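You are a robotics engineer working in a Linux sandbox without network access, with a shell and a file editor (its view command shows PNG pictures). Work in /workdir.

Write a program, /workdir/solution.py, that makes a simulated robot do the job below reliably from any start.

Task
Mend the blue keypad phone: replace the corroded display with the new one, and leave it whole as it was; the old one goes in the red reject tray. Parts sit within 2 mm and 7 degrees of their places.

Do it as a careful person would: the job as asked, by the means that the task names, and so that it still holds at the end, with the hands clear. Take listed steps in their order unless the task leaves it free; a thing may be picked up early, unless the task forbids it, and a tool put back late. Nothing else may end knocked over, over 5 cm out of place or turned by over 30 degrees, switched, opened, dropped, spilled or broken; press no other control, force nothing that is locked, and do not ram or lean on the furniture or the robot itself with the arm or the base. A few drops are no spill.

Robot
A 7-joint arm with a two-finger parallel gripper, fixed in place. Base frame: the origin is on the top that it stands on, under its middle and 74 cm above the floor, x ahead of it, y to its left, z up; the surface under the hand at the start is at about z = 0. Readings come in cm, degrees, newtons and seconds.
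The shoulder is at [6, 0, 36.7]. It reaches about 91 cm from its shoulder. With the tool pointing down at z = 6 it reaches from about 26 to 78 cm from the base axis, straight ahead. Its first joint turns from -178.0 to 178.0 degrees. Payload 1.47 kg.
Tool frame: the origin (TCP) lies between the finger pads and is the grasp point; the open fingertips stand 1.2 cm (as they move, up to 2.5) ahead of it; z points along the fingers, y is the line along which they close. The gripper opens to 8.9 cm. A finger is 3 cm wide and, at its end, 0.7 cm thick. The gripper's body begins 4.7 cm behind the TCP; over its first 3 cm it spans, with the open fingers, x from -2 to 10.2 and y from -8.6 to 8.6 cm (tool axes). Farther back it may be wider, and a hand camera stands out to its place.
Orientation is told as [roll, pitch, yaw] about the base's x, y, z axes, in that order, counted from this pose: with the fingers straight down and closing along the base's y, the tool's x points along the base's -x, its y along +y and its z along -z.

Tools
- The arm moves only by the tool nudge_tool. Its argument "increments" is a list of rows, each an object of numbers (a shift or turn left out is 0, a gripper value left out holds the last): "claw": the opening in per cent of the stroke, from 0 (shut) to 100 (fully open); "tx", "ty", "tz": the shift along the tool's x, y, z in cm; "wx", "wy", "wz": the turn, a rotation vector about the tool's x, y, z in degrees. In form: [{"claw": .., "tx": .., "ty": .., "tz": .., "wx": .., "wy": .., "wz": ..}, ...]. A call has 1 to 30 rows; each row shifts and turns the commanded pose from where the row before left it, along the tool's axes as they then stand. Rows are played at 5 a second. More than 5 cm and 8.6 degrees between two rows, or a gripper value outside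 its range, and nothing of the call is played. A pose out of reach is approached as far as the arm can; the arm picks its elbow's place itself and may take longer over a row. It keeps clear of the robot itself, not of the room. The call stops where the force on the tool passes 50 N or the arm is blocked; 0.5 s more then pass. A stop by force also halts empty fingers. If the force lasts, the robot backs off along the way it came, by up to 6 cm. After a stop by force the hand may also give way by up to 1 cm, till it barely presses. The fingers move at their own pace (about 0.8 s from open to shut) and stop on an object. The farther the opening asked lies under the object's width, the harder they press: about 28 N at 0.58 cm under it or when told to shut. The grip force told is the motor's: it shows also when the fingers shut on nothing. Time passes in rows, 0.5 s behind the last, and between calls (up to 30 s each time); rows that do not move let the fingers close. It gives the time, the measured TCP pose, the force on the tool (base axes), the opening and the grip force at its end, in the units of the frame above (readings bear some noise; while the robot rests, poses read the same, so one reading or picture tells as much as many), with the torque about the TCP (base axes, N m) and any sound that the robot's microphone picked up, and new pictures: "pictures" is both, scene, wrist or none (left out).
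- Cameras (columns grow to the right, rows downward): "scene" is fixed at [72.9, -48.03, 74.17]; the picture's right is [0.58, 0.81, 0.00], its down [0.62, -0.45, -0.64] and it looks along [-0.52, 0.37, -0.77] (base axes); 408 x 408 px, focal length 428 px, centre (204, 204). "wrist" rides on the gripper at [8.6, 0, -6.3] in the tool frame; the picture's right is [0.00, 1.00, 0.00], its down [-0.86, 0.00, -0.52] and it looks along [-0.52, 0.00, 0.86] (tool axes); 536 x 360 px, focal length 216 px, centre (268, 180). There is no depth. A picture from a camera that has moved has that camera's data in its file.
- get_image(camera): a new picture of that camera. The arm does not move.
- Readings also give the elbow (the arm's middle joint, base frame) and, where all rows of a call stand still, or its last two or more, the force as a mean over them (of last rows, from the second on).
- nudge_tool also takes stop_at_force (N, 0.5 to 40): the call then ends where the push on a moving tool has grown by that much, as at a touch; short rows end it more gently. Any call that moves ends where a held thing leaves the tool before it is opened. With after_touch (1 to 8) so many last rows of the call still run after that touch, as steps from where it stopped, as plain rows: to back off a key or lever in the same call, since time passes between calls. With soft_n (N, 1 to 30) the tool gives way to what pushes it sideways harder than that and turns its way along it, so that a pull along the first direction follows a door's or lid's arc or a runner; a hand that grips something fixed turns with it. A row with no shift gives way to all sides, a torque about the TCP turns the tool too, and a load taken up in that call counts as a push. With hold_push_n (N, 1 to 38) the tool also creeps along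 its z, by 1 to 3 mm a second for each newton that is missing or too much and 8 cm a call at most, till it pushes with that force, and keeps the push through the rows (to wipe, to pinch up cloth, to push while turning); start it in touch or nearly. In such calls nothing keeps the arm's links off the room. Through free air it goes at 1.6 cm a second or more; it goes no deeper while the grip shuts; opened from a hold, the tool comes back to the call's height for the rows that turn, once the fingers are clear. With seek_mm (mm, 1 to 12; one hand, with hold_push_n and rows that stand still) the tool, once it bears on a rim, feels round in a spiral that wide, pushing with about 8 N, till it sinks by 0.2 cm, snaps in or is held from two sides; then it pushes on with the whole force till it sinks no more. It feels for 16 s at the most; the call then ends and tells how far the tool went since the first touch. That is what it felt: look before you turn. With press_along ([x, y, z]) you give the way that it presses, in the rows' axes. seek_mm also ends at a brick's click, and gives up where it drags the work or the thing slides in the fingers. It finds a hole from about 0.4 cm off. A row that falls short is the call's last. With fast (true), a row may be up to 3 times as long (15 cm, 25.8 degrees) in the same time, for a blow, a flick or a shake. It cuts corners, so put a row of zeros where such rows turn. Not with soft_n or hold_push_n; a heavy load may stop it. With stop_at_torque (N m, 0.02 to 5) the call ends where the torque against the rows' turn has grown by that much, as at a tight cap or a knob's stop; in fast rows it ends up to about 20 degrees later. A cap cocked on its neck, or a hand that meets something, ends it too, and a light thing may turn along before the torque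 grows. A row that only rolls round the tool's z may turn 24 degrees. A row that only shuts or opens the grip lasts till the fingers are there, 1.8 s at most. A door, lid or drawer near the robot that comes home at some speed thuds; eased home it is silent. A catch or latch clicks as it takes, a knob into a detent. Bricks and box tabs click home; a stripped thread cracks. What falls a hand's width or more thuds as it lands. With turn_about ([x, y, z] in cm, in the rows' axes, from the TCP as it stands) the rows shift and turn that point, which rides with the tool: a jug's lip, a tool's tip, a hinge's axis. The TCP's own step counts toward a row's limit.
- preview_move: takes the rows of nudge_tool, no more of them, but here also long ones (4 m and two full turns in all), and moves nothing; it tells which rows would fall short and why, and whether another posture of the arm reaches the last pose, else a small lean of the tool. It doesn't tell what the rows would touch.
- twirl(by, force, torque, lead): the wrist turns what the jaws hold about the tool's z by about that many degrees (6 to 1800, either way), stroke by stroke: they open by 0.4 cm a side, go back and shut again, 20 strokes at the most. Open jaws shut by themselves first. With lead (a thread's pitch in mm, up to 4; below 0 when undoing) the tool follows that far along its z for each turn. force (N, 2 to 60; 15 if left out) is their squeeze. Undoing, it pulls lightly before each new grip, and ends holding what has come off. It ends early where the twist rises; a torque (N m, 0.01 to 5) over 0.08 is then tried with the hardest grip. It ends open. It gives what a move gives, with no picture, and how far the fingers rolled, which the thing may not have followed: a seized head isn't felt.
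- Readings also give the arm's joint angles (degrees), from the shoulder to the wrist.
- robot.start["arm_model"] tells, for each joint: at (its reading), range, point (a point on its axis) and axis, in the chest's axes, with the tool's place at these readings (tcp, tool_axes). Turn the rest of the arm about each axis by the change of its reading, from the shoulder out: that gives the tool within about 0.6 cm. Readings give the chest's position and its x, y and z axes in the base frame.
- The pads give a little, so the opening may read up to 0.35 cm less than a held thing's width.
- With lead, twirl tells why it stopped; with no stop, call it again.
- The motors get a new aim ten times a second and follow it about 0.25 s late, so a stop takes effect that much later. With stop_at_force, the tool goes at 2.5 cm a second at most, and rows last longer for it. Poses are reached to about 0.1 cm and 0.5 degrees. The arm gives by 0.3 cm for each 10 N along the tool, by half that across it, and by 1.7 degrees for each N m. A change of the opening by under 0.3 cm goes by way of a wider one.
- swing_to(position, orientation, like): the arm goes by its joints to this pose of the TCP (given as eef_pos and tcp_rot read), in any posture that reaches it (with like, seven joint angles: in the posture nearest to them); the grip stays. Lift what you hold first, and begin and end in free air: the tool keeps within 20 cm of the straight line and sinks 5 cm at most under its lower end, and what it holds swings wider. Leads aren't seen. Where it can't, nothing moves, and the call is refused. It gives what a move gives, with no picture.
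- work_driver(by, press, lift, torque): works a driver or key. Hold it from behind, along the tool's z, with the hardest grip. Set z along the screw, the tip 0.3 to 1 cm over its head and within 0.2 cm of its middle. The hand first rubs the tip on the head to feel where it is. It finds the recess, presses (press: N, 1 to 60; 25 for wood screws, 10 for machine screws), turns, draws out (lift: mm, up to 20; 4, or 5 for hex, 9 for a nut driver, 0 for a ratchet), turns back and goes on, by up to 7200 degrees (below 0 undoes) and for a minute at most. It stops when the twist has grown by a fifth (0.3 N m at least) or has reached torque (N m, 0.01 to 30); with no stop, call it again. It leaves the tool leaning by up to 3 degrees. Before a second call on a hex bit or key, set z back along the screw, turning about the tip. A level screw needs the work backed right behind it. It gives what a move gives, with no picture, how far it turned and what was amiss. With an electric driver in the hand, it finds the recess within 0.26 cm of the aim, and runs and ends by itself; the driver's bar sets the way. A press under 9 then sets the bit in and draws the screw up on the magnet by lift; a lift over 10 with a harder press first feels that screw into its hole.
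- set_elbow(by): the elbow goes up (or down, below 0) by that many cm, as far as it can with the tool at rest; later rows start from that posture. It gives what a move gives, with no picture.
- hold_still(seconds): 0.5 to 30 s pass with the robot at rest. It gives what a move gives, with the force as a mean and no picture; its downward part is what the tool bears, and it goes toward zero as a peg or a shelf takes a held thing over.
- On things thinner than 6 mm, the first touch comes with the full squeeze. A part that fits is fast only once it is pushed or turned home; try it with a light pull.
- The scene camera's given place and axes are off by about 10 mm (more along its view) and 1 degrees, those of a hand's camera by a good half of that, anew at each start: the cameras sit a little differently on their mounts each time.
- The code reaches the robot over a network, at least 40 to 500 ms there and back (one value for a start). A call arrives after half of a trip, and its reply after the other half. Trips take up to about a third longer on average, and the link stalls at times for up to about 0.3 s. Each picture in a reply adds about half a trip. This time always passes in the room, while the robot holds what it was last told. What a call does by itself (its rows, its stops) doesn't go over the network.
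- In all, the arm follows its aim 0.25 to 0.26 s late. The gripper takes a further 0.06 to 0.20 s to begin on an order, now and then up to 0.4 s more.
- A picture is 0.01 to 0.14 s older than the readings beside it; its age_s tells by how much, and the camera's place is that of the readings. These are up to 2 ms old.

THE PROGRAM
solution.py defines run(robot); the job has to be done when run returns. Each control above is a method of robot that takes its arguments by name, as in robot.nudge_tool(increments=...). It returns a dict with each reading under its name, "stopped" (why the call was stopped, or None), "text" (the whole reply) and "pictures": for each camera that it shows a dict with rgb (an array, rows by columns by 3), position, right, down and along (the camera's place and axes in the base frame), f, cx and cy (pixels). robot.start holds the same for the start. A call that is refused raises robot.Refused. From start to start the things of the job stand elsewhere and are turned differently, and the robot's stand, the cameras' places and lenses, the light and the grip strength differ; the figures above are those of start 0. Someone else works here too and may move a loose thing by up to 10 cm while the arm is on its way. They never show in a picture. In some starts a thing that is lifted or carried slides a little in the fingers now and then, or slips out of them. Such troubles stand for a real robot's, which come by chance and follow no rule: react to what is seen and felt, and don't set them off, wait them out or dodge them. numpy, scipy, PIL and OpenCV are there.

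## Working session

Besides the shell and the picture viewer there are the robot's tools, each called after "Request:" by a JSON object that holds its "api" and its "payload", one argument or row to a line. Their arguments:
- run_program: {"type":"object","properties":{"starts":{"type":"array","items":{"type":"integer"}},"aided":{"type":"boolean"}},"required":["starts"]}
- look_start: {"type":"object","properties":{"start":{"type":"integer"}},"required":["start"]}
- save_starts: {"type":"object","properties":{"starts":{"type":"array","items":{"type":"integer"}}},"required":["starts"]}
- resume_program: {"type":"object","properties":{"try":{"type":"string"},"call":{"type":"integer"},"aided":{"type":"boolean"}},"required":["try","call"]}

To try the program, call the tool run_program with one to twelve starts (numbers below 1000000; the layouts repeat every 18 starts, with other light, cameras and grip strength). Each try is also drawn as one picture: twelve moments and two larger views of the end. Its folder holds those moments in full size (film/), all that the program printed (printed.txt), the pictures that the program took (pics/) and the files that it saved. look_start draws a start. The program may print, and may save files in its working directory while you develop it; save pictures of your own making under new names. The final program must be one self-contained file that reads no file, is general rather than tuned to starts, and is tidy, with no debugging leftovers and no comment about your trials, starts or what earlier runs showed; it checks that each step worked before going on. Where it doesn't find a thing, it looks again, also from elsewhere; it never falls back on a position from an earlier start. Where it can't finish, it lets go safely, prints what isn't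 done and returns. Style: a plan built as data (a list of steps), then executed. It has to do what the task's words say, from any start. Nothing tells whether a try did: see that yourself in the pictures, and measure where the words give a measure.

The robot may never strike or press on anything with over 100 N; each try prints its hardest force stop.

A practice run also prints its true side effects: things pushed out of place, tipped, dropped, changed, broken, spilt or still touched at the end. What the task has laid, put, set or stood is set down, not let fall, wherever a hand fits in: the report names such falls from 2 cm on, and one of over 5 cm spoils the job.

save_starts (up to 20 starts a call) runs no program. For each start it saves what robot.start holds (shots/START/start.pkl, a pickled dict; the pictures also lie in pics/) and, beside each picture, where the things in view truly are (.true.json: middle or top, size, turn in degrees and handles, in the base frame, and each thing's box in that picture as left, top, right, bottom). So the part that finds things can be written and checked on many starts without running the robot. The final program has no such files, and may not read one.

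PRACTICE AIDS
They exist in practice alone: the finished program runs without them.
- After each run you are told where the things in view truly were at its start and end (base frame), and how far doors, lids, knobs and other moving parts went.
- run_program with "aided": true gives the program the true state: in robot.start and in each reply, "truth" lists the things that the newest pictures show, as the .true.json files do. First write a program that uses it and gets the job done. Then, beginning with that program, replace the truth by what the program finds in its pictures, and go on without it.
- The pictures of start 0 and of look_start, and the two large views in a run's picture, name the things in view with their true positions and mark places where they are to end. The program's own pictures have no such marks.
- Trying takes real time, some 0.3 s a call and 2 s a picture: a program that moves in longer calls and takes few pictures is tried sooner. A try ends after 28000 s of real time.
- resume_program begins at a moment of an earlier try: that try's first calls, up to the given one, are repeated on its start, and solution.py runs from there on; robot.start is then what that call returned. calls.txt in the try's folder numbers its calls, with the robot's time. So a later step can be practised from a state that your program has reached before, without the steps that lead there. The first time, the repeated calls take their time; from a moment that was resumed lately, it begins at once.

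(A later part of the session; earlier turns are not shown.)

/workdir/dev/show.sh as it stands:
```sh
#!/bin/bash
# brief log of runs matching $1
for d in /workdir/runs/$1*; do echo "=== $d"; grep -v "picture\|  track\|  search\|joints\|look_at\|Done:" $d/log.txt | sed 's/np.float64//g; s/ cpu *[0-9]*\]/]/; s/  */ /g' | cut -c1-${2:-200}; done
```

```bash
cd /workdir; dev/show.sh 031_start16 210
```

```text
=== /workdir/runs/031_start16
[ 16 c 5] swing [ 18. -7. 0. 150. 0. 37. -0.] [ 18. -7. 0. 151. 0. 37. -0.] 
[ 26 c 12] calibrate 5 [ 0.11 0.4 0.26 0.29 -0.56 -0.28] phone [34.93 9.99 0. ] 179.85058877102526 q [(1.1), (1.01), (0.93), (0.9), (0.92)] dir [(0.854), (0.989)] [ 0.08 -0.2 5.13]
[ 40 c 19] noted new display (21.49 -2.16 1.30 yaw -32.1 tilt 0.0) TRUE (21.57 -2.13 1.30 yaw -31.9 tilt 0)
[ 49 c 24] preview 8 row 1, 2, 3, 4, 5, 6, 7, 8 (row 1: the arm would meet the robot's body; short by 0.1 cm and 6.0 degrees; anoth
[ 53 c 26] noted reject tray (-18.72 4.40 0.00 yaw 14.9 tilt 0.0) TRUE (-18.44 4.16 0.00 yaw 15.1 tilt 0)
[ 53 c 26] choose battery cover OnTable ((5.6, 0.1, 0, 0.0, False, 0, False, 0.0), 6.6, 'psi -19')
[ 63 c 29] noted battery cover (0.25 0.00 3.30 yaw -0.1 tilt 0.0) TRUE (0.07 0.01 3.30 yaw 0.1 tilt 0)
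[ 67 c 31] feel False F 2.5 miss [ 0.01 0.02 -0.03] None
[ 67 c 32] close_up [ 0.12 0.01 0.08 0.23 1.17 -0.05] vs seen False in tool [ 0.12 -0.01 -2.18 0.03 0.97 -0.15] w 6.61
[ 71 c 34] EVENT None ['heard: pop']
[ 76 c 36] carried to (15.00 -15.00 0.00 yaw 0.0 tilt 0.0) at (14.98 -15.05 3.06 yaw 0.0 tilt 0.1)
[ 79 c 37] feel True F 2.5 miss [0.03 0.06 0.04] (15.03 -14.95 0.04 yaw 0.0 tilt 0.1)
[ 82 c 40] noted battery cover (14.81 -14.96 0.00 yaw -0.1 tilt 0.0) TRUE (14.81 -14.95 0.00 yaw 0.1 tilt 0)
[ 82 c 40] choose inner housing OnTable ((5.4, 0.4, 0, 0.0, False, 0, False, 0.0), 6.4, 'psi -19')
[ 86 c 43] noted inner housing (0.09 -0.00 2.00 yaw -0.0 tilt 0.0) TRUE (0.07 0.01 1.90 yaw 0.1 tilt 0)
[ 90 c 45] feel False F 2.5 miss [-0.06 0.02 -0.06] None
[ 90 c 46] close_up [-0.03 -0. -0.07 0.15 0. 0.08] vs seen False in tool [ 0.03 -0.02 -2.64 0.25 0. 0.21] w 6.38
[ 95 c 48] EVENT None ['heard: pop']
[ 98 c 50] carried to (-1.50 -12.00 0.00 yaw 0.0 tilt 0.0) at (-1.59 -12.05 3.17 yaw -0.2 tilt 0.0)
[ 101 c 51] feel True F 2.5 miss [0.1 0.07 0.19] (-1.40 -11.93 0.19 yaw -0.2 tilt 0.0)
[ 104 c 54] noted inner housing (-1.51 -11.98 0.00 yaw -0.4 tilt 0.0) TRUE (-1.50 -11.89 0.00 yaw 0.1 tilt 0)
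[ 104 c 54] choose circuit board OnBattery ((4.5, -0.35, 0, 0.0, False, 0, False, 0.0), 5.5, 'psi -19')
[ 107 c 57] noted circuit board (0.04 0.01 2.50 yaw -0.1 tilt 0.0) TRUE (0.17 0.01 2.50 yaw 0.1 tilt 0)
[ 111 c 59] feel False F 2.5 miss [ 0.07 0.04 -0.02] None
[ 111 c 60] close_up [ 0.02 -0.01 0.11 0.21 1.32 -0.06] vs seen False in tool [-0.05 -0.04 -1.89 0.31 1.12 -0.51] w 5.52
[ 119 c 64] carried to (0.29 -11.99 2.00 yaw -0.4 tilt 0.0) at (0.19 -12.02 3.43 yaw -0.5 tilt 0.1)
[ 122 c 65] feel True F 2.5 miss [0.07 0.04 0.07] (0.36 -11.94 2.07 yaw -0.5 tilt 0.3)
[ 125 c 68] noted circuit board (0.33 -11.98 2.00 yaw -0.8 tilt 0.0) TRUE (0.50 -11.99 2.00 yaw -0.9 tilt 0)
[ 125 c 68] choose corroded display InTray ((3.8, 0.15, -1.2, 0.0, False, 0, False, 1.2), 4.8, 'psi 158')
[ 136 c 71] swing [ 16. 3. 5. 169. -2. 8. -157.] [ 8. 3. 13. 169. -4. 8. -155.] 
[ 136 c 72] noted corroded display (-3.03 -0.03 2.00 yaw -0.1 tilt 0.0) TRUE (-2.93 0.00 2.00 yaw 0.1 tilt 0)
[ 140 c 74] feel False F 2.5 miss [ 0.04 -0.03 -0. ] None
[ 140 c 75] close_up [ 0.1 0.03 -0.06 -0.18 -0.19 -0.06] vs seen False in tool [ -1.24 -0.06 -2.65 -0.33 -0.44 179.8 ] w 4.77
[ 152 c 79] carried to (-16.43 5.53 0.40 yaw -165.1 tilt 0.0) at (-16.39 5.63 3.28 yaw -165.5 tilt 0.1)
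[ 152 c 80] noted reject tray (-18.69 4.19 0.00 yaw 14.9 tilt 0.0) TRUE (-18.44 4.16 0.00 yaw 15.1 tilt 0)
[ 155 c 81] feel True F 2.5 miss [ 0.01 -0.04 0.09] (-16.44 5.50 0.50 yaw -164.9 tilt 0.4)
[ 158 c 84] noted corroded display (-16.63 5.85 0.40 yaw -163.9 tilt 0.0) TRUE (-16.55 5.87 0.40 yaw -163.9 tilt 0)
[ 158 c 84] preview 13 row 7, 8, 9, 10, 11, 12, 13 (row 7: joint 7 at its end (1 is at the shoulder); short by 2.4 cm and 8.0 degrees
[ 158 c 84] preview 24 row 16, 17, 18, 19, 20, 21, 22, 23, 24 (row 16: joint 7 at its end (1 is at the shoulder); short by 0.0 cm and
[ 158 c 84] preview 24 row 10, 11, 12, 13, 14, 15, 16, 17, 18, 19, 20, 21, 22, 23, 24 (row 10: joint 7 at its end (1 is at the should
[ 158 c 84] preview 13 row 7, 8, 9, 10, 11, 12, 13 (row 7: joint 7 at its end (1 is at the shoulder); short by 2.4 cm and 8.0 degrees
[ 158 c 84] preview 24 row 16, 17, 18, 19, 20, 21, 22, 23, 24 (row 16: joint 7 at its end (1 is at the shoulder); short by 0.0 cm and
[ 158 c 84] preview 24 row 10, 11, 12, 13, 14, 15, 16, 17, 18, 19, 20, 21, 22, 23, 24 (row 10: joint 7 at its end (1 is at the should
[ 158 c 84] choose new display InPhone ((3.8, 0.15, 0, 0.0, False, 0, False, 0.0), 4.8, 'psi -41')
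[ 164 c 87] swing [-10. 61. 38. 78. 96. -37. -70.] [ -20. 71. 58. 79. 117. -65. -100.] 
[ 165 c 88] swing [-13. 63. 44. 79. 88. -41. -65.] [ -20. 71. 58. 79. 117. -65. -100.] 
[ 165 c 89] noted new display (21.52 -2.15 1.30 yaw -32.1 tilt 0.0) TRUE (21.57 -2.13 1.30 yaw -31.9 tilt 0)
[ 169 c 91] feel False F 2.5 miss [-0.05 0. -0.03] None
[ 177 c 95] carried to (-3.00 0.00 2.00 yaw 0.0 tilt 0.0) at (-3.11 -0.07 3.50 yaw -0.2 tilt 0.4)
[ 177 c 96] close_up [ 0. 0. 0. -0.14 0.24 0.04] vs seen [-0.17 -0.07 1.56 0.24 0.74 0.04] in tool [ 0.05 0. -2.55 -0.14 0.24 0.04] w 3.79
[ 184 c101] lined [ 0.01 -0.02 0.05 -0.36 -0.06 0.03]
[ 186 c102] sink True F 2.5 z 4.60
[ 186 c102] miss [0.08 0.13 0.11] [ 0.02 0.07 0.11 -0.26 -0.16 0.13]
[ 187 c104] close_up [-0. 0. 0.01 -0.1 0.66 0.02] vs seen [ 0.01 0.05 0.82 -0.46 0.49 0.05] in tool [ 0.05 0. -2.53 -0.24 0.9 0.06] w 3.79
[ 193 c108] lined [ 0.01 0.01 -0.07 0.24 0.19 0.06]
[ 194 c109] sink True F 2.5 z 4.59
[ 194 c109] miss [0.05 0.13 0.11] [0.02 0.04 0.11 0.24 0.09 0.16]
[ 196 c111] close_up [-0.02 -0. 0.01 -0.1 0.03 0.02] vs seen [-0.01 0.05 0.83 0.14 0.13 0.08] in tool [ 0.03 0. -2.53 -0.34 0.93 0.07] w 3.79
[ 207 c119] lined [ 0.02 -0.01 -0.05 -0.16 -0.27 0.07]
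[ 208 c120] sink True F 2.5 z 4.69
[ 208 c120] miss [0.07 0.24 0.22] [ 0.04 -0.06 0.22 -0.16 -0.27 0.07]
[ 210 c122] close_up [-0.02 -0.02 0.02 -0.02 0.01 0.13] vs seen [-0.02 -0.01 0.95 -0.19 -0.26 0.19] in tool [ 0.01 -0.02 -2.51 -0.36 0.95 0.2 ] w 3.79
[ 212 c124] lined [-0.01 0.01 -0.06 0.11 0.24 0.2 ]
[ 214 c125] sink True F 2.5 z 4.65
[ 214 c125] miss [0.05 0.21 0.2 ] [0.03 0.03 0.2 0.11 0.24 0.2 ]
[ 216 c127] close_up [ 0.02 0. -0.02 -0.1 -0.14 0. ] vs seen [0.13 0.05 0.89 0.02 0. 0.21] in tool [ 0.03 -0.01 -2.53 -0.46 0.81 0.2 ] w 3.79
[ 221 c131] lined [-0. 0.01 -0.01 0.01 0.1 -0.29]
[ 222 c132] sink True F 2.5 z 4.63
[ 222 c132] miss [0.09 0.16 0.16] [-0.07 0.03 0.16 0.01 0.1 -0.29]
[ 224 c134] close_up [-0.02 0. 0. -0.08 0.03 0.02] vs seen [-0.19 0.06 0.87 -0.06 0.03 -0.27] in tool [ 0.01 -0.01 -2.52 -0.54 0.84 0.22] w 3.79
[ 233 c141] lined [ 0.02 -0.01 -0.03 -0.06 0.13 0.23]
[ 235 c142] sink True F 2.5 z 4.64
[ 235 c142] miss [0.06 0.18 0.17] [ 0.03 -0.03 0.17 -0.06 0.03 0.23]
[ 236 c144] close_up [ 0.04 0. -0.02 -0.08 0.04 0.04] vs seen [ 0.19 -0.03 0.93 -0.15 0.07 0.26] in tool [ 0.05 -0.01 -2.54 -0.62 0.88 0.26] w 3.79
[ 246 c151] lined [ 0.01 -0.01 0.06 -0.15 0.17 -0.24]
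[ 247 c152] sink True F 2.5 z 4.69
[ 247 c152] miss [0.09 0.22 0.21] [-0. 0.08 0.21 -0.15 0.17 -0.24]
[ 249 c154] close_up [-0.02 0. 0.01 -0.06 0.22 -0.01] vs seen [-0.06 0.07 0.89 -0.21 0.29 -0.25] in tool [ 0.03 -0.01 -2.53 -0.69 1.09 0.25] w 3.79
[ 254 c158] lined [-0. -0. 0.02 0.19 0.08 0.26]
[ 256 c159] sink True F 2.5 z 4.72
[ 256 c159] miss [0.13 0.26 0.25] [-0.08 -0.1 0.25 0.19 0.08 0.16]
[ 257 c161] close_up [ 0.02 0. -0.01 -0.01 -0.24 0.07] vs seen [-0.08 -0.15 0.93 0.18 -0.15 0.23] in tool [ 0.05 -0.01 -2.54 -0.7 0.86 0.33] w 3.79
[ 261 c164] lined [-0. 0. 0.04 0.17 -0.25 -0.17]
[ 263 c165] sink True F 2.5 z 4.63
[ 263 c165] miss [0.12 0.16 0.15] [ 0.09 0.05 0.15 0.17 -0.15 -0.27]
[ 264 c167] close_up [ 0. 0. -0. 0.04 0.13 0.09] vs seen [ 0.14 0. 0.93 0.21 -0.12 -0.18] in tool [ 0.05 -0.01 -2.54 -0.66 0.99 0.42] w 3.79
[ 271 c172] lined [-0. -0.02 -0.05 -0.18 0.28 0.32]
[ 272 c173] sink True F 2.5 z 4.63
[ 272 c173] miss [0.09 0.16 0.15] [-0.06 0.04 0.15 -0.18 0.18 0.42]
[ 274 c175] close_up [ 0. 0. 0.01 -0.04 0.04 0. ] vs seen [-0.12 0.02 0.92 -0.23 0.22 0.42] in tool [ 0.05 -0.01 -2.54 -0.7 1.03 0.42] w 3.79
[ 282 c181] lined [ 0.01 -0. 0.02 0.17 0.02 -0.17]
[ 283 c182] sink True F 2.5 z 4.74
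[ 283 c182] miss [0.18 0.27 0.26] [ 0.11 -0.13 0.26 0.17 0.02 -0.17]
[ 285 c184] close_up [-0.03 -0. 0.02 -0.02 0.2 -0.01] vs seen [-0. -0.14 0.96 0.15 0.22 -0.09] in tool [ 0.02 -0.01 -2.51 -0.73 1.23 0.4 ] w 3.79
[ 291 c189] lined [-0. 0.03 0.05 -0.16 -0.28 -0.1 ]
[ 293 c190] sink True F 2.5 z 4.77
[ 293 c190] miss [0.21 0.33 0.32] [ 0.05 0.2 0.32 -0.06 -0.18 -0.09]
[ 294 c192] close_up [ 0.04 -0. -0.01 0.02 -0.25 0.12] vs seen [ 0.09 0.12 1.03 -0.04 -0.53 0.03] in tool [ 0.06 -0.01 -2.52 -0.7 0.98 0.53] w 3.79
[ 298 c195] lined [-0.01 -0.01 -0.01 -0.23 0.17 0.03]
[ 300 c196] sink True F 2.5 z 4.71
[ 300 c196] miss [0.11 0.27 0.25] [-0.1 -0.05 0.25 -0.23 0.17 0.03]
[ 301 c198] close_up [ 0.01 -0. 0.01 -0.01 -0.12 -0.02] vs seen [-0.16 -0.06 0.95 -0.24 0.05 0.01] in tool [ 0.07 -0.01 -2.5 -0.71 0.86 0.51] w 3.79
[ 306 c202] lined [-0.03 0.01 -0.01 0.16 -0.15 -0.09]
[ 308 c203] sink True F 2.5 z 4.68
[ 308 c203] miss [0.16 0.24 0.23] [ 0.16 -0.02 0.23 0.16 -0.15 -0.09]
[ 310 c204] PRINT Trying again: the new display does not go into its seat.
[ 312 c205] carried to (15.00 6.00 0.00 yaw 0.0 tilt 0.0) at (14.96 5.98 3.26 yaw -0.1 tilt 0.1)
[ 316 c206] feel True F 2.5 miss [ 0.08 -0.04 0.1 ] (15.07 5.96 0.10 yaw 0.3 tilt 0.1)
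[ 319 c209] noted new display (15.05 5.94 0.00 yaw 0.1 tilt 0.0) TRUE (15.05 5.95 0.00 yaw 0.1 tilt 0)
[ 319 c209] preview 15 row 6, 7, 8, 9, 10, 11, 12, 13, 14, 15 (row 6: joint 7 at its end (1 is at the shoulder); short by 0.1 cm and 
[ 319 c209] preview 15 row 6, 7, 8, 9, 10, 11, 12, 13, 14, 15 (row 6: joint 7 at its end (1 is at the shoulder); short by 0.0 cm and 
[ 319 c209] preview 16 row 6, 7, 8, 9, 10, 11, 12, 13, 14, 15, 16 (row 6: joint 7 at its end (1 is at the shoulder); short by 0.1 cm 
[ 319 c209] choose new display InPhone ((3.8, 0.15, 0, 0.0, False, 0, False, 0.0), 4.8, 'psi -20')
[ 323 c212] swing [ -6. 58. 43. 95. 84. -37. -77.] [ -16. 68. 61. 95. 111. -61. -111.] 
[ 323 c213] noted new display (15.01 5.95 0.00 yaw -0.1 tilt 0.0) TRUE (15.05 5.95 0.00 yaw 0.1 tilt 0)
[ 327 c215] feel False F 2.5 miss [ 0.04 0.03 -0.08] None
[ 334 c219] carried to (-3.00 0.00 2.00 yaw 0.0 tilt 0.0) at (-3.04 -0.04 3.52 yaw -0.3 tilt 0.1)
[ 334 c220] close_up [ 0.01 -0. -0. 0.01 0.87 -0.1 ] vs seen [-0.1 -0.05 1.58 0.29 1.17 -0.2 ] in tool [-0.03 -0. -2.5 0.01 0.87 -0.1 ] w 3.8
[ 344 c227] lined [-0.01 0. -0.05 -0.21 0.36 0.3 ]
[ 346 c228] sink True F 2.5 z 4.47
[ 346 c228] miss [0.08 0.05 0.02] [-0.05 0.04 0.03 -0.21 0.36 0.4 ]
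[ 347 c230] close_up [ 0.02 -0.03 0.02 0.05 0.53 -0.15] vs seen [-0.03 0.01 0.05 -0.17 0.89 0.24] in tool [-0.05 -0.02 -2.47 -0.34 1.7 -0.25] w 4.85
[ 347 c230] miss [0.04 0.08 0.04] [-0.03 0.01 0.05 -0.17 0.89 0.24]
[ 349 c232] noted new display (-2.92 0.01 2.00 yaw 0.1 tilt 0.0) TRUE (-2.93 0.00 2.00 yaw 0.1 tilt 0)
[ 349 c232] choose circuit board InPhone ((4.5, -0.35, 0, 0.0, False, 0, False, 0.0), 5.5, 'psi 3')
[ 353 c235] swing [-38. 35. 44. 143. 73. -24. -74.] [ -54. 43. 65. 143. 108. -41. -109.] 
[ 353 c236] noted circuit board (0.32 -11.97 2.00 yaw -0.7 tilt 0.0) TRUE (0.50 -11.99 2.00 yaw -0.9 tilt 0)
[ 357 c238] feel False F 2.5 miss [ 0.06 -0.04 -0.05] None
[ 365 c242] carried to (0.00 0.00 2.50 yaw 0.0 tilt 0.0) at (-0.08 -0.00 3.46 yaw -0.2 tilt 0.2)
[ 365 c243] close_up [ 0.05 -0.02 0.04 0.13 -0.18 -0.16] vs seen [-0.1 -0.02 0.89 -0.07 -1.7 -0.15] in tool [-0.01 -0.02 -1.93 0.13 -0.18 -0.16] w 4.48
[ 368 c245] lined [-0.02 -0.01 0.13 -0.08 0.1 -0.05]
[ 370 c246] sink True F 2.5 z 4.60
[ 370 c246] miss [0.05 0.07 0.06] [ 0.04 -0.03 0.06 -0.08 0.1 -0.05]
[ 371 c248] close_up [-0.01 -0. -0.07 0.28 -0.42 -0.01] vs seen [ 0.02 -0.03 -0.01 0.21 -0.32 -0.06] in tool [-0.02 -0.02 -2. 0.42 -0.6 -0.17] w 5.45
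[ 371 c248] miss [ 0.05 0.03 -0.01] [ 0.02 -0.03 -0.01 0.21 -0.32 -0.06]
[ 373 c250] noted circuit board (0.07 -0.02 2.50 yaw -0.2 tilt 0.0) TRUE (0.17 0.01 2.50 yaw 0.1 tilt 0)
[ 373 c250] choose inner housing InPhone ((5.4, 0.4, 0, 0.0, False, 0, False, 0.0), 6.4, 'psi 4')
[ 378 c253] swing [-37. 34. 41. 148. 68. -22. -70.] [ -53. 42. 63. 148. 103. -37. -104.] 
[ 378 c254] noted inner housing (-1.51 -11.95 0.00 yaw -0.4 tilt 0.0) TRUE (-1.50 -11.89 0.00 yaw 0.1 tilt 0)
[ 382 c256] feel False F 2.5 miss [-0. -0.02 -0.03] None
[ 389 c260] carried to (0.00 0.00 1.90 yaw 0.0 tilt 0.0) at (-0.05 0.07 3.86 yaw 0.0 tilt 0.1)
[ 389 c261] close_up [ 0.07 -0.03 0.07 0.1 0.19 -0.17] vs seen [-0.05 0.06 2. 0.05 0.29 -0.19] in tool [ 0.07 -0.03 -2.53 0.1 0.19 -0.17] w 5.42
[ 393 c264] lined [-0.03 -0.01 0.01 -0.25 -0.11 -0.19]
[ 396 c265] EVENT stopped in row 11: the force on the tool changed by as much as was asked; the commanded pose now lies on the row's line, as far along as the tool got ['heard: snap']
[ 396 c265] sink True F 2.5 z 4.46
[ 396 c265] miss [ 0.04 0.02 -0. ] [ 0.01 0.02 -0. -0.15 -0.11 -0.19]
[ 397 c267] close_up [-0.02 -0.01 0.02 -0.27 0.25 0.11] vs seen [-0.01 0. 0.02 -0.41 0.14 -0.07] in tool [ 0.05 -0.02 -2.63 -0.17 0.45 -0.06] w 6.43
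[ 397 c267] miss [0.02 0.05 0.02] [-0.01 0. 0.02 -0.41 0.14 -0.07]
[ 399 c269] noted inner housing (0.04 0.01 1.90 yaw -0.1 tilt 0.0) TRUE (0.07 0.01 1.90 yaw 0.1 tilt 0)
[ 399 c269] choose battery cover InPhone ((5.6, 0.1, 0, 0.0, False, 0, False, 0.0), 6.6, 'psi 6')
[ 404 c272] swing [-34. 56. 43. 104. 81. -35. -99.] [ -49. 71. 67. 105. 104. -64. -131.] 
[ 405 c273] swing [-37. 59. 48. 105. 74. -41. -96.] [ -49. 71. 67. 105. 104. -64. -131.] 
[ 405 c274] PRINT Trying again: the battery cover is not where it was.
[ 410 c278] swing [-40. 53. 51. 112. 77. -41. -95.] [ -53. 66. 71. 112. 108. -64. -130.] 
[ 414 c282] swing [ -31. 61. 51. 86. 81. -47. -106.] [ -41. 74. 69. 86. 109. -71. -141.] 
[ 416 c284] preview 5 row 4, 5 (row 4: joint 7 at its end (1 is at the shoulder); short by 0.0 cm and 12.0 degrees; another posture 
[ 416 c284] preview 5 row 4, 5 (row 4: joint 7 at its end (1 is at the shoulder); short by 0.0 cm and 12.0 degrees; another posture 
[ 416 c284] preview 5 row 4, 5 (row 4: joint 7 at its end (1 is at the shoulder); short by 0.0 cm and 12.0 degrees; another posture 
[ 421 c286] swing [-24. 61. 43. 76. 92. -42. -22.] [-30. 68. 57. 76. 122. -66. -58.] 
[ 421 c287] noted battery cover (22.61 -14.19 0.00 yaw -0.1 tilt 0.0) TRUE (22.61 -14.13 0.00 yaw 0.1 tilt 0)
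[ 421 c287] choose battery cover InPhone ((5.6, 0.1, 0, 0.0, False, 0, False, 0.0), 6.6, 'psi 5')
[ 430 c290] swing [ -28. 67. 49. 76. 81. -47. -109.] [ -36. 82. 69. 77. 104. -72. -143.] 
[ 430 c291] noted battery cover (22.64 -14.15 0.00 yaw -0.1 tilt 0.0) TRUE (22.61 -14.13 0.00 yaw 0.1 tilt 0)
[ 434 c293] feel False F 2.5 miss [-0.04 -0. -0.08] None
[ 443 c297] carried to (0.00 0.00 3.30 yaw 0.0 tilt 0.0) at (-0.03 0.01 4.23 yaw -0.2 tilt 0.0)
[ 443 c298] close_up [ 0.16 -0.01 0.01 0.04 0.55 -0.39] vs seen [-0.26 -0.02 0.85 -0.18 -0.62 -0.44] in tool [ 0.2 -0.01 -2.2 0.04 0.55 -0.39] w 5.59
[ 454 c306] lined [-0.06 0.07 0.03 0.11 -0.12 -0.04]
[ 457 c307] EVENT stopped in row 13: the force on the tool changed by as much as was asked; the commanded pose now lies on the row's line, as far along as the tool got ['heard: snap']
[ 457 c307] sink True F 2.5 z 5.54
[ 457 c307] miss [ 0.16 0. -0.05] [-0.16 -0.01 -0.05 -0.09 -0.42 -0.04]
[ 458 c309] close_up [0.18 0. 0.05 0.17 0.37 0.03] vs seen [ 0.03 -0.01 0. 0.08 -0.05 -0.01] in tool [ 0.22 -0.06 -2.25 -0.08 0.52 -0.36] w 6.6
[ 458 c309] miss [0.03 0.01 0. ] [ 0.03 -0.01 0. 0.08 -0.05 -0.01]
[ 460 c311] noted battery cover (0.30 0.00 3.30 yaw -0.1 tilt 0.0) TRUE (0.07 0.01 3.30 yaw 0.1 tilt 0)
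[ 464 c314] swing [-27. 41. 64. 139. 76. -41. -76.] [ -48. 61. 94. 139. 112. -71. -111.] 
[ 464 c314] END
```

```bash
cd /workdir && dev/show.sh 031_start2 200 | head -60; grep -n "Trying" -B12 runs/031_start2/log.txt | cut -c1-200 | sed -n 14,45p
```

```text
=== /workdir/runs/031_start2
[ 23 c 11] calibrate 5 [-0.29 0.21 0.33 -0.23 0.52 0.49] phone [ 10.6 -24.78 0. ] -44.8310442009093 q [(1.06), (0.94), (0.97), (0.77), (0.89)] dir [(0.828), (0.999)] [ 0.08 -0.2 4.89]
[ 34 c 16] preview 7 row 1, 2, 3, 4, 5, 6, 7 (row 1: the arm would meet the robot's body; short by 0.4 cm and 11.0 degrees; another
[ 40 c 18] swing [-121. -10. 0. 178. 0. 12. 89.] [-119. -11. -2. 178. -1. 13. 89.] 
[ 40 c 19] noted new display (19.18 6.44 1.30 yaw 10.2 tilt 0.0) TRUE (19.17 6.39 1.30 yaw 10.8 tilt 0)
[ 56 c 26] noted reject tray (-21.09 2.41 0.00 yaw 31.7 tilt 0.0) TRUE (-21.01 2.26 0.00 yaw 31.8 tilt 0)
[ 56 c 26] choose battery cover OnTable ((5.6, 0.1, 0, 0.0, False, 0, False, 0.0), 6.6, 'psi 35')
[ 63 c 29] noted battery cover (0.13 -0.02 3.30 yaw -0.0 tilt 0.0) TRUE (0.06 -0.06 3.30 yaw -0.2 tilt 0)
[ 67 c 31] feel False F 2.5 miss [ 0.12 -0.06 -0.1 ] None
[ 67 c 32] close_up [-0.16 0.02 0.03 -0.14 0.05 0.01] vs seen False in tool [ 0.28 -0.07 -2.16 0.24 0.54 -179.95] w 6.61
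[ 69 c 33] EVENT None ['heard: pop']
[ 76 c 36] carried to (-18.00 -12.00 0.00 yaw -0.0 tilt 0.0) at (-17.96 -12.00 3.32 yaw 0.3 tilt 0.2)
[ 80 c 37] feel True F 2.5 miss [-0.01 -0.04 0.05] (-18.01 -12.04 0.05 yaw -0.1 tilt 0.2)
[ 83 c 40] noted battery cover (-18.18 -12.00 0.00 yaw 0.0 tilt 0.0) TRUE (-18.08 -12.03 0.00 yaw -0.2 tilt 0)
[ 83 c 40] choose inner housing OnTable ((5.4, 0.4, 0, 0.0, False, 0, False, 0.0), 6.4, 'psi 35')
[ 87 c 43] noted inner housing (-0.01 0.02 1.90 yaw 0.1 tilt 0.0) TRUE (0.06 -0.06 1.90 yaw -0.2 tilt 0)
[ 91 c 45] feel False F 2.5 miss [ 0.05 0.11 -0.01] None
[ 91 c 46] close_up [-0.02 -0.02 0.02 -0.45 0.1 -0.02] vs seen False in tool [ 0.06 0.12 -2.6 -0.16 0.24 -179.96] w 6.4
[ 96 c 48] EVENT None ['heard: pop']
[ 99 c 50] carried to (-1.50 -12.00 0.00 yaw -0.0 tilt 0.0) at (-1.42 -11.95 3.26 yaw 0.1 tilt 0.3)
[ 102 c 51] feel True F 2.5 miss [-0.14 0.03 0.08] (-1.65 -11.97 0.08 yaw 0.1 tilt 0.3)
[ 106 c 54] noted inner housing (-1.64 -11.97 0.00 yaw 0.3 tilt 0.0) TRUE (-1.61 -12.01 0.00 yaw -0.2 tilt 0)
[ 106 c 54] choose circuit board OnBattery ((4.5, -0.35, -1.2, 0.0, False, 0, False, 1.2), 5.5, 'psi 33')
[ 109 c 57] noted circuit board (-0.05 0.00 2.50 yaw 0.1 tilt 0.0) TRUE (0.13 0.01 2.50 yaw -0.2 tilt 0)
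[ 113 c 59] feel False F 2.5 miss [-0.07 -0.1 0.1 ] None
[ 113 c 60] close_up [ 0.03 -0.01 0.02 0.08 0.06 -0.13] vs seen False in tool [ -1.31 -0.09 -2.09 0.37 0.45 179.72] w 5.55
[ 121 c 64] carried to (0.16 -11.96 2.00 yaw 0.3 tilt 0.0) at (0.25 -12.06 3.26 yaw 0.6 tilt 0.3)
[ 124 c 65] feel True F 2.5 miss [-0.05 0.13 0.02] (0.11 -11.83 2.02 yaw 0.2 tilt 0.2)
[ 128 c 68] noted circuit board (0.19 -11.78 2.00 yaw 0.5 tilt 0.0) TRUE (0.30 -11.80 2.00 yaw 0.8 tilt 0)
[ 128 c 68] choose corroded display InTray ((3.8, 0.15, 0, 0.0, False, 0, False, 0.0), 4.8, 'psi 31')
[ 132 c 71] swing [-107. 28. 41. 144. 84. -18. -112.] [-125. 37. 63. 146. 113. -36. -140.] 
[ 132 c 72] noted corroded display (-3.03 0.02 2.00 yaw -0.0 tilt 0.0) TRUE (-2.98 0.02 2.00 yaw -0.2 tilt 0)
[ 137 c 74] feel False F 2.5 miss [0.02 0.09 0.04] None
[ 137 c 75] close_up [ 0.02 -0.01 -0.03 -0.34 -0.33 0.05] vs seen False in tool [ -0. 0.1 -2.65 -0.51 0.53 -179.9 ] w 4.85
[ 145 c 79] carried to (-21.09 2.41 0.40 yaw 1.7 tilt 0.0) at (-21.05 2.21 3.15 yaw 1.7 tilt 0.1)
[ 145 c 80] noted reject tray (-21.19 2.21 0.00 yaw 31.6 tilt 0.0) TRUE (-21.01 2.26 0.00 yaw 31.8 tilt 0)
[ 148 c 81] feel True F 2.5 miss [0.04 0.15 0.02] (-21.05 2.56 0.42 yaw 1.7 tilt 0.1)
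[ 151 c 84] noted corroded display (-21.06 2.60 0.40 yaw 1.9 tilt 0.0) TRUE (-21.01 2.55 0.40 yaw 1.8 tilt 0)
[ 151 c 84] choose new display InPhone None
[ 151 c 84] preview 15 row 14, 15 (row 14: the arm would meet the robot's body; short by 2.8 cm and 0.0 degrees; no clear posture rea
[ 151 c 84] preview 21 row 21 (row 21: the arm would meet the robot's body; short by 2.3 cm and 0.0 degrees; no clear posture reaches
[ 151 c 84] preview 19 row 19 (row 19: the arm would meet the robot's body; short by 2.2 cm and 0.0 degrees; no clear posture reaches
[ 151 c 84] choose new display OnTable None
[ 151 c 84] PRINT Trying again: there is no way to take hold of the new display.
[ 156 c 86] preview 15 row 13 (row 13: joint 1, 7 at its end (1 is at the shoulder); short by 2.6 cm and 5.0 degrees; no clear postur
[ 156 c 86] preview 19 row 14, 15, 16, 17, 19 (row 14: joint 1, 7 at its end (1 is at the shoulder); short by 2.1 cm and 3.0 degrees;
[ 156 c 86] preview 14 row 12 (row 12: joint 1, 7 at its end (1 is at the shoulder); short by 3.8 cm and 5.0 degrees; another posture
[ 156 c 86] preview 14 row 12, 13 (row 12: joint 1, 7 at its end (1 is at the shoulder); short by 2.3 cm and 4.0 degrees; another pos
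[ 156 c 86] preview 18 row 13, 14, 15 (row 13: joint 1, 7 at its end (1 is at the shoulder); short by 3.7 cm and 4.0 degrees; another
[ 156 c 86] preview 22 row 22 (row 22: the arm would meet the robot's body; short by 1.4 cm and 0.0 degrees; no clear posture reaches
[ 156 c 86] preview 22 row 12, 13, 14, 15, 16, 17, 18, 19, 20, 22 (row 12: joint 1, 7 at its end (1 is at the shoulder); short by 2.6
[ 156 c 86] preview 26 row 13, 14, 15, 16, 17, 18, 19, 20, 21, 22, 23, 26 (row 13: joint 1, 7 at its end (1 is at the shoulder); shor
[ 169 c 89] swing [-144. 14. 30. 149. 118. -12. -23.] [-154. 16. 44. 150. 150. -22. -54.] 
[ 173 c 92] PRINT Trying again: the hand did not get where it was sent.
[ 175 c 94] preview 4 row 1, 2, 3, 4 (row 1: the arm would meet the robot's body; short by 1.2 cm and 12.0 degrees; no clear posture
[ 175 c 94] preview 4 row 1, 2, 3, 4 (row 1: the arm would meet the robot's body; short by 1.5 cm and 12.0 degrees; no clear posture
[ 175 c 94] preview 4 row 1, 2, 3, 4 (row 1: the arm would meet the robot's body; short by 2.0 cm and 12.0 degrees; no clear posture
[ 179 c 96] swing [-164. 16. 46. 153. 101. -13. -132.] [-176. 19. 62. 153. 136. -24. -165.] 
[ 182 c 98] preview 5 row 4, 5 (row 4: the arm would meet the robot's body; short by 0.0 cm and 7.0 degrees; no clear posture reache
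[ 182 c 98] preview 5 row 4, 5 (row 4: the arm would meet the robot's body; short by 0.0 cm and 9.0 degrees; no clear posture reache
--
135-[  156 c 86 cpu  30]       preview 19 row 14, 15, 16, 17, 19 (row 14: joint 1, 7 at its end (1 is at the shoulder); short by 2.1 cm and 3.0 degrees;
136-[  156 c 86 cpu  31]       preview 14 row 12 (row 12: joint 1, 7 at its end (1 is at the shoulder); short by 3.8 cm and 5.0 degrees; another posture
137-[  156 c 86 cpu  31]       preview 14 row 12, 13 (row 12: joint 1, 7 at its end (1 is at the shoulder); short by 2.3 cm and 4.0 degrees; another pos
138-[  156 c 86 cpu  31]       preview 18 row 13, 14, 15 (row 13: joint 1, 7 at its end (1 is at the shoulder); short by 3.7 cm and 4.0 degrees; another
139-[  156 c 86 cpu  32]       preview 22 row 22 (row 22: the arm would meet the robot's body; short by 1.4 cm and 0.0 degrees; no clear posture reaches
140-[  156 c 86 cpu  32]       preview 22 row 12, 13, 14, 15, 16, 17, 18, 19, 20, 22 (row 12: joint 1, 7 at its end (1 is at the shoulder); short by 2.6
141-[  156 c 86 cpu  32]       preview 26 row 13, 14, 15, 16, 17, 18, 19, 20, 21, 22, 23, 26 (row 13: joint 1, 7 at its end (1 is at the shoulder); shor
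142-[  169 c 89 cpu  32]       swing [-144.   14.   30.  149.  118.  -12.  -23.] [-154.   16.   44.  150.  150.  -22.  -54.] 
143-[  169 c 89 cpu  32]       joints [-154.   16.   44.  150.  150.  -22.  -54.]
144-[  169 c 90 cpu  32]       picture wrist 
145-[  169 c 90 cpu  32]   look_at (19.18 6.44 1.30 yaw -135.2 tilt 0.0) 10 ('(14.75 7.83 9.86 yaw 14.7 tilt 0.1)', 'psi -90')
146-[  169 c 90 cpu  33]     search new display 0.92 (18.98 6.33 -0.26 yaw 9.5 tilt 11.0) 0.79 (19.09 5.82 0.36 yaw 22.3 tilt 4.7) TRUE (19.17 6.39 1.30 yaw 10.8 tilt 0)
147:[  173 c 92 cpu  33] PRINT Trying again: the hand did not get where it was sent.
--
166-[  188 c103 cpu  36]     track new display 2 q 1.00 (19.19 6.43 1.30 yaw 10.3 tilt 0.7) from (19.25 6.35 1.15 yaw 11.6 tilt 2.0) TRUE (19.17 6.39 1.30 yaw 10.8 tilt 0)
167-[  188 c103 cpu  37]     track new display 2 q 1.00 (19.19 6.43 1.30 yaw 10.2 tilt 0.9) from (18.79 6.72 2.13 yaw 7.0 tilt 9.2) TRUE (19.17 6.39 1.30 yaw 10.8 tilt 0)
168-[  188 c103 cpu  37]     track new display 2 q 1.00 (19.20 6.42 1.29 yaw 10.1 tilt 1.0) from (19.91 6.01 0.36 yaw 5.8 tilt 12.5) TRUE (19.17 6.39 1.30 yaw 10.8 tilt 0)
169-[  188 c103 cpu  37]     track new display 2 q 1.00 (19.19 6.43 1.30 yaw 10.3 tilt 0.7) from (19.20 6.45 1.34 yaw 10.5 tilt 0.3) TRUE (19.17 6.39 1.30 yaw 10.8 tilt 0)
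170-[  188 c103 cpu  37]     track new display 2 q 0.99 (19.20 6.43 1.30 yaw 9.5 tilt 2.2) from (19.06 6.29 -0.20 yaw -18.0 tilt 21.9) TRUE (19.17 6.39 1.30 yaw 10.8 tilt 0)
171-[  188 c103 cpu  38]     track new display 2 q 1.00 (19.19 6.43 1.30 yaw 10.3 tilt 0.8) from (19.19 6.43 1.30 yaw 10.3 tilt 0.7) TRUE (19.17 6.39 1.30 yaw 10.8 tilt 0)
172-[  188 c103 cpu  38]     noted new display (19.19 6.43 1.30 yaw 10.5 tilt 0.0) TRUE (19.17 6.39 1.30 yaw 10.8 tilt 0)
173-[  188 c103 cpu  38]   choose new display InPhone None
174-[  188 c103 cpu  39]       preview 5 row 2, 3, 4, 5 (row 2: the arm would meet the robot's body; short by 0.3 cm and 4.0 degrees; no clear posture 
175-[  188 c103 cpu  39]       preview 7 row 5, 6, 7 (row 5: the arm would meet the robot's body; short by 1.1 cm and 2.0 degrees; no clear posture rea
176-[  188 c103 cpu  39]       preview 7 row 5, 6, 7 (row 5: the arm would meet the robot's body; short by 1.3 cm and 2.0 degrees; no clear posture rea
177-[  188 c103 cpu  39]   choose new display OnTable None
178:[  188 c103 cpu  39] PRINT Trying again: there is no way to take hold of the new display.
--
196-[  209 c113 cpu  42]     track new display 2 q 0.98 (19.17 6.44 1.35 yaw 10.2 tilt 1.4) from (19.10 6.40 1.53 yaw 8.4 tilt 6.9) TRUE (19.17 6.39 1.30 yaw 10.8 tilt 0)
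197-[  209 c113 cpu  42]     track new display 2 q 0.98 (19.17 6.44 1.36 yaw 10.2 tilt 1.4) from (18.16 7.09 3.03 yaw 9.0 tilt 7.9) TRUE (19.17 6.39 1.30 yaw 10.8 tilt 0)
198-[  209 c113 cpu  42]     track new display 2 q 0.77 (19.14 6.81 1.84 yaw -5.8 tilt 25.6) from (20.11 6.78 0.46 yaw -27.8 tilt 28.3) TRUE (19.17 6.39 1.30 yaw 10.8 tilt 0)
```

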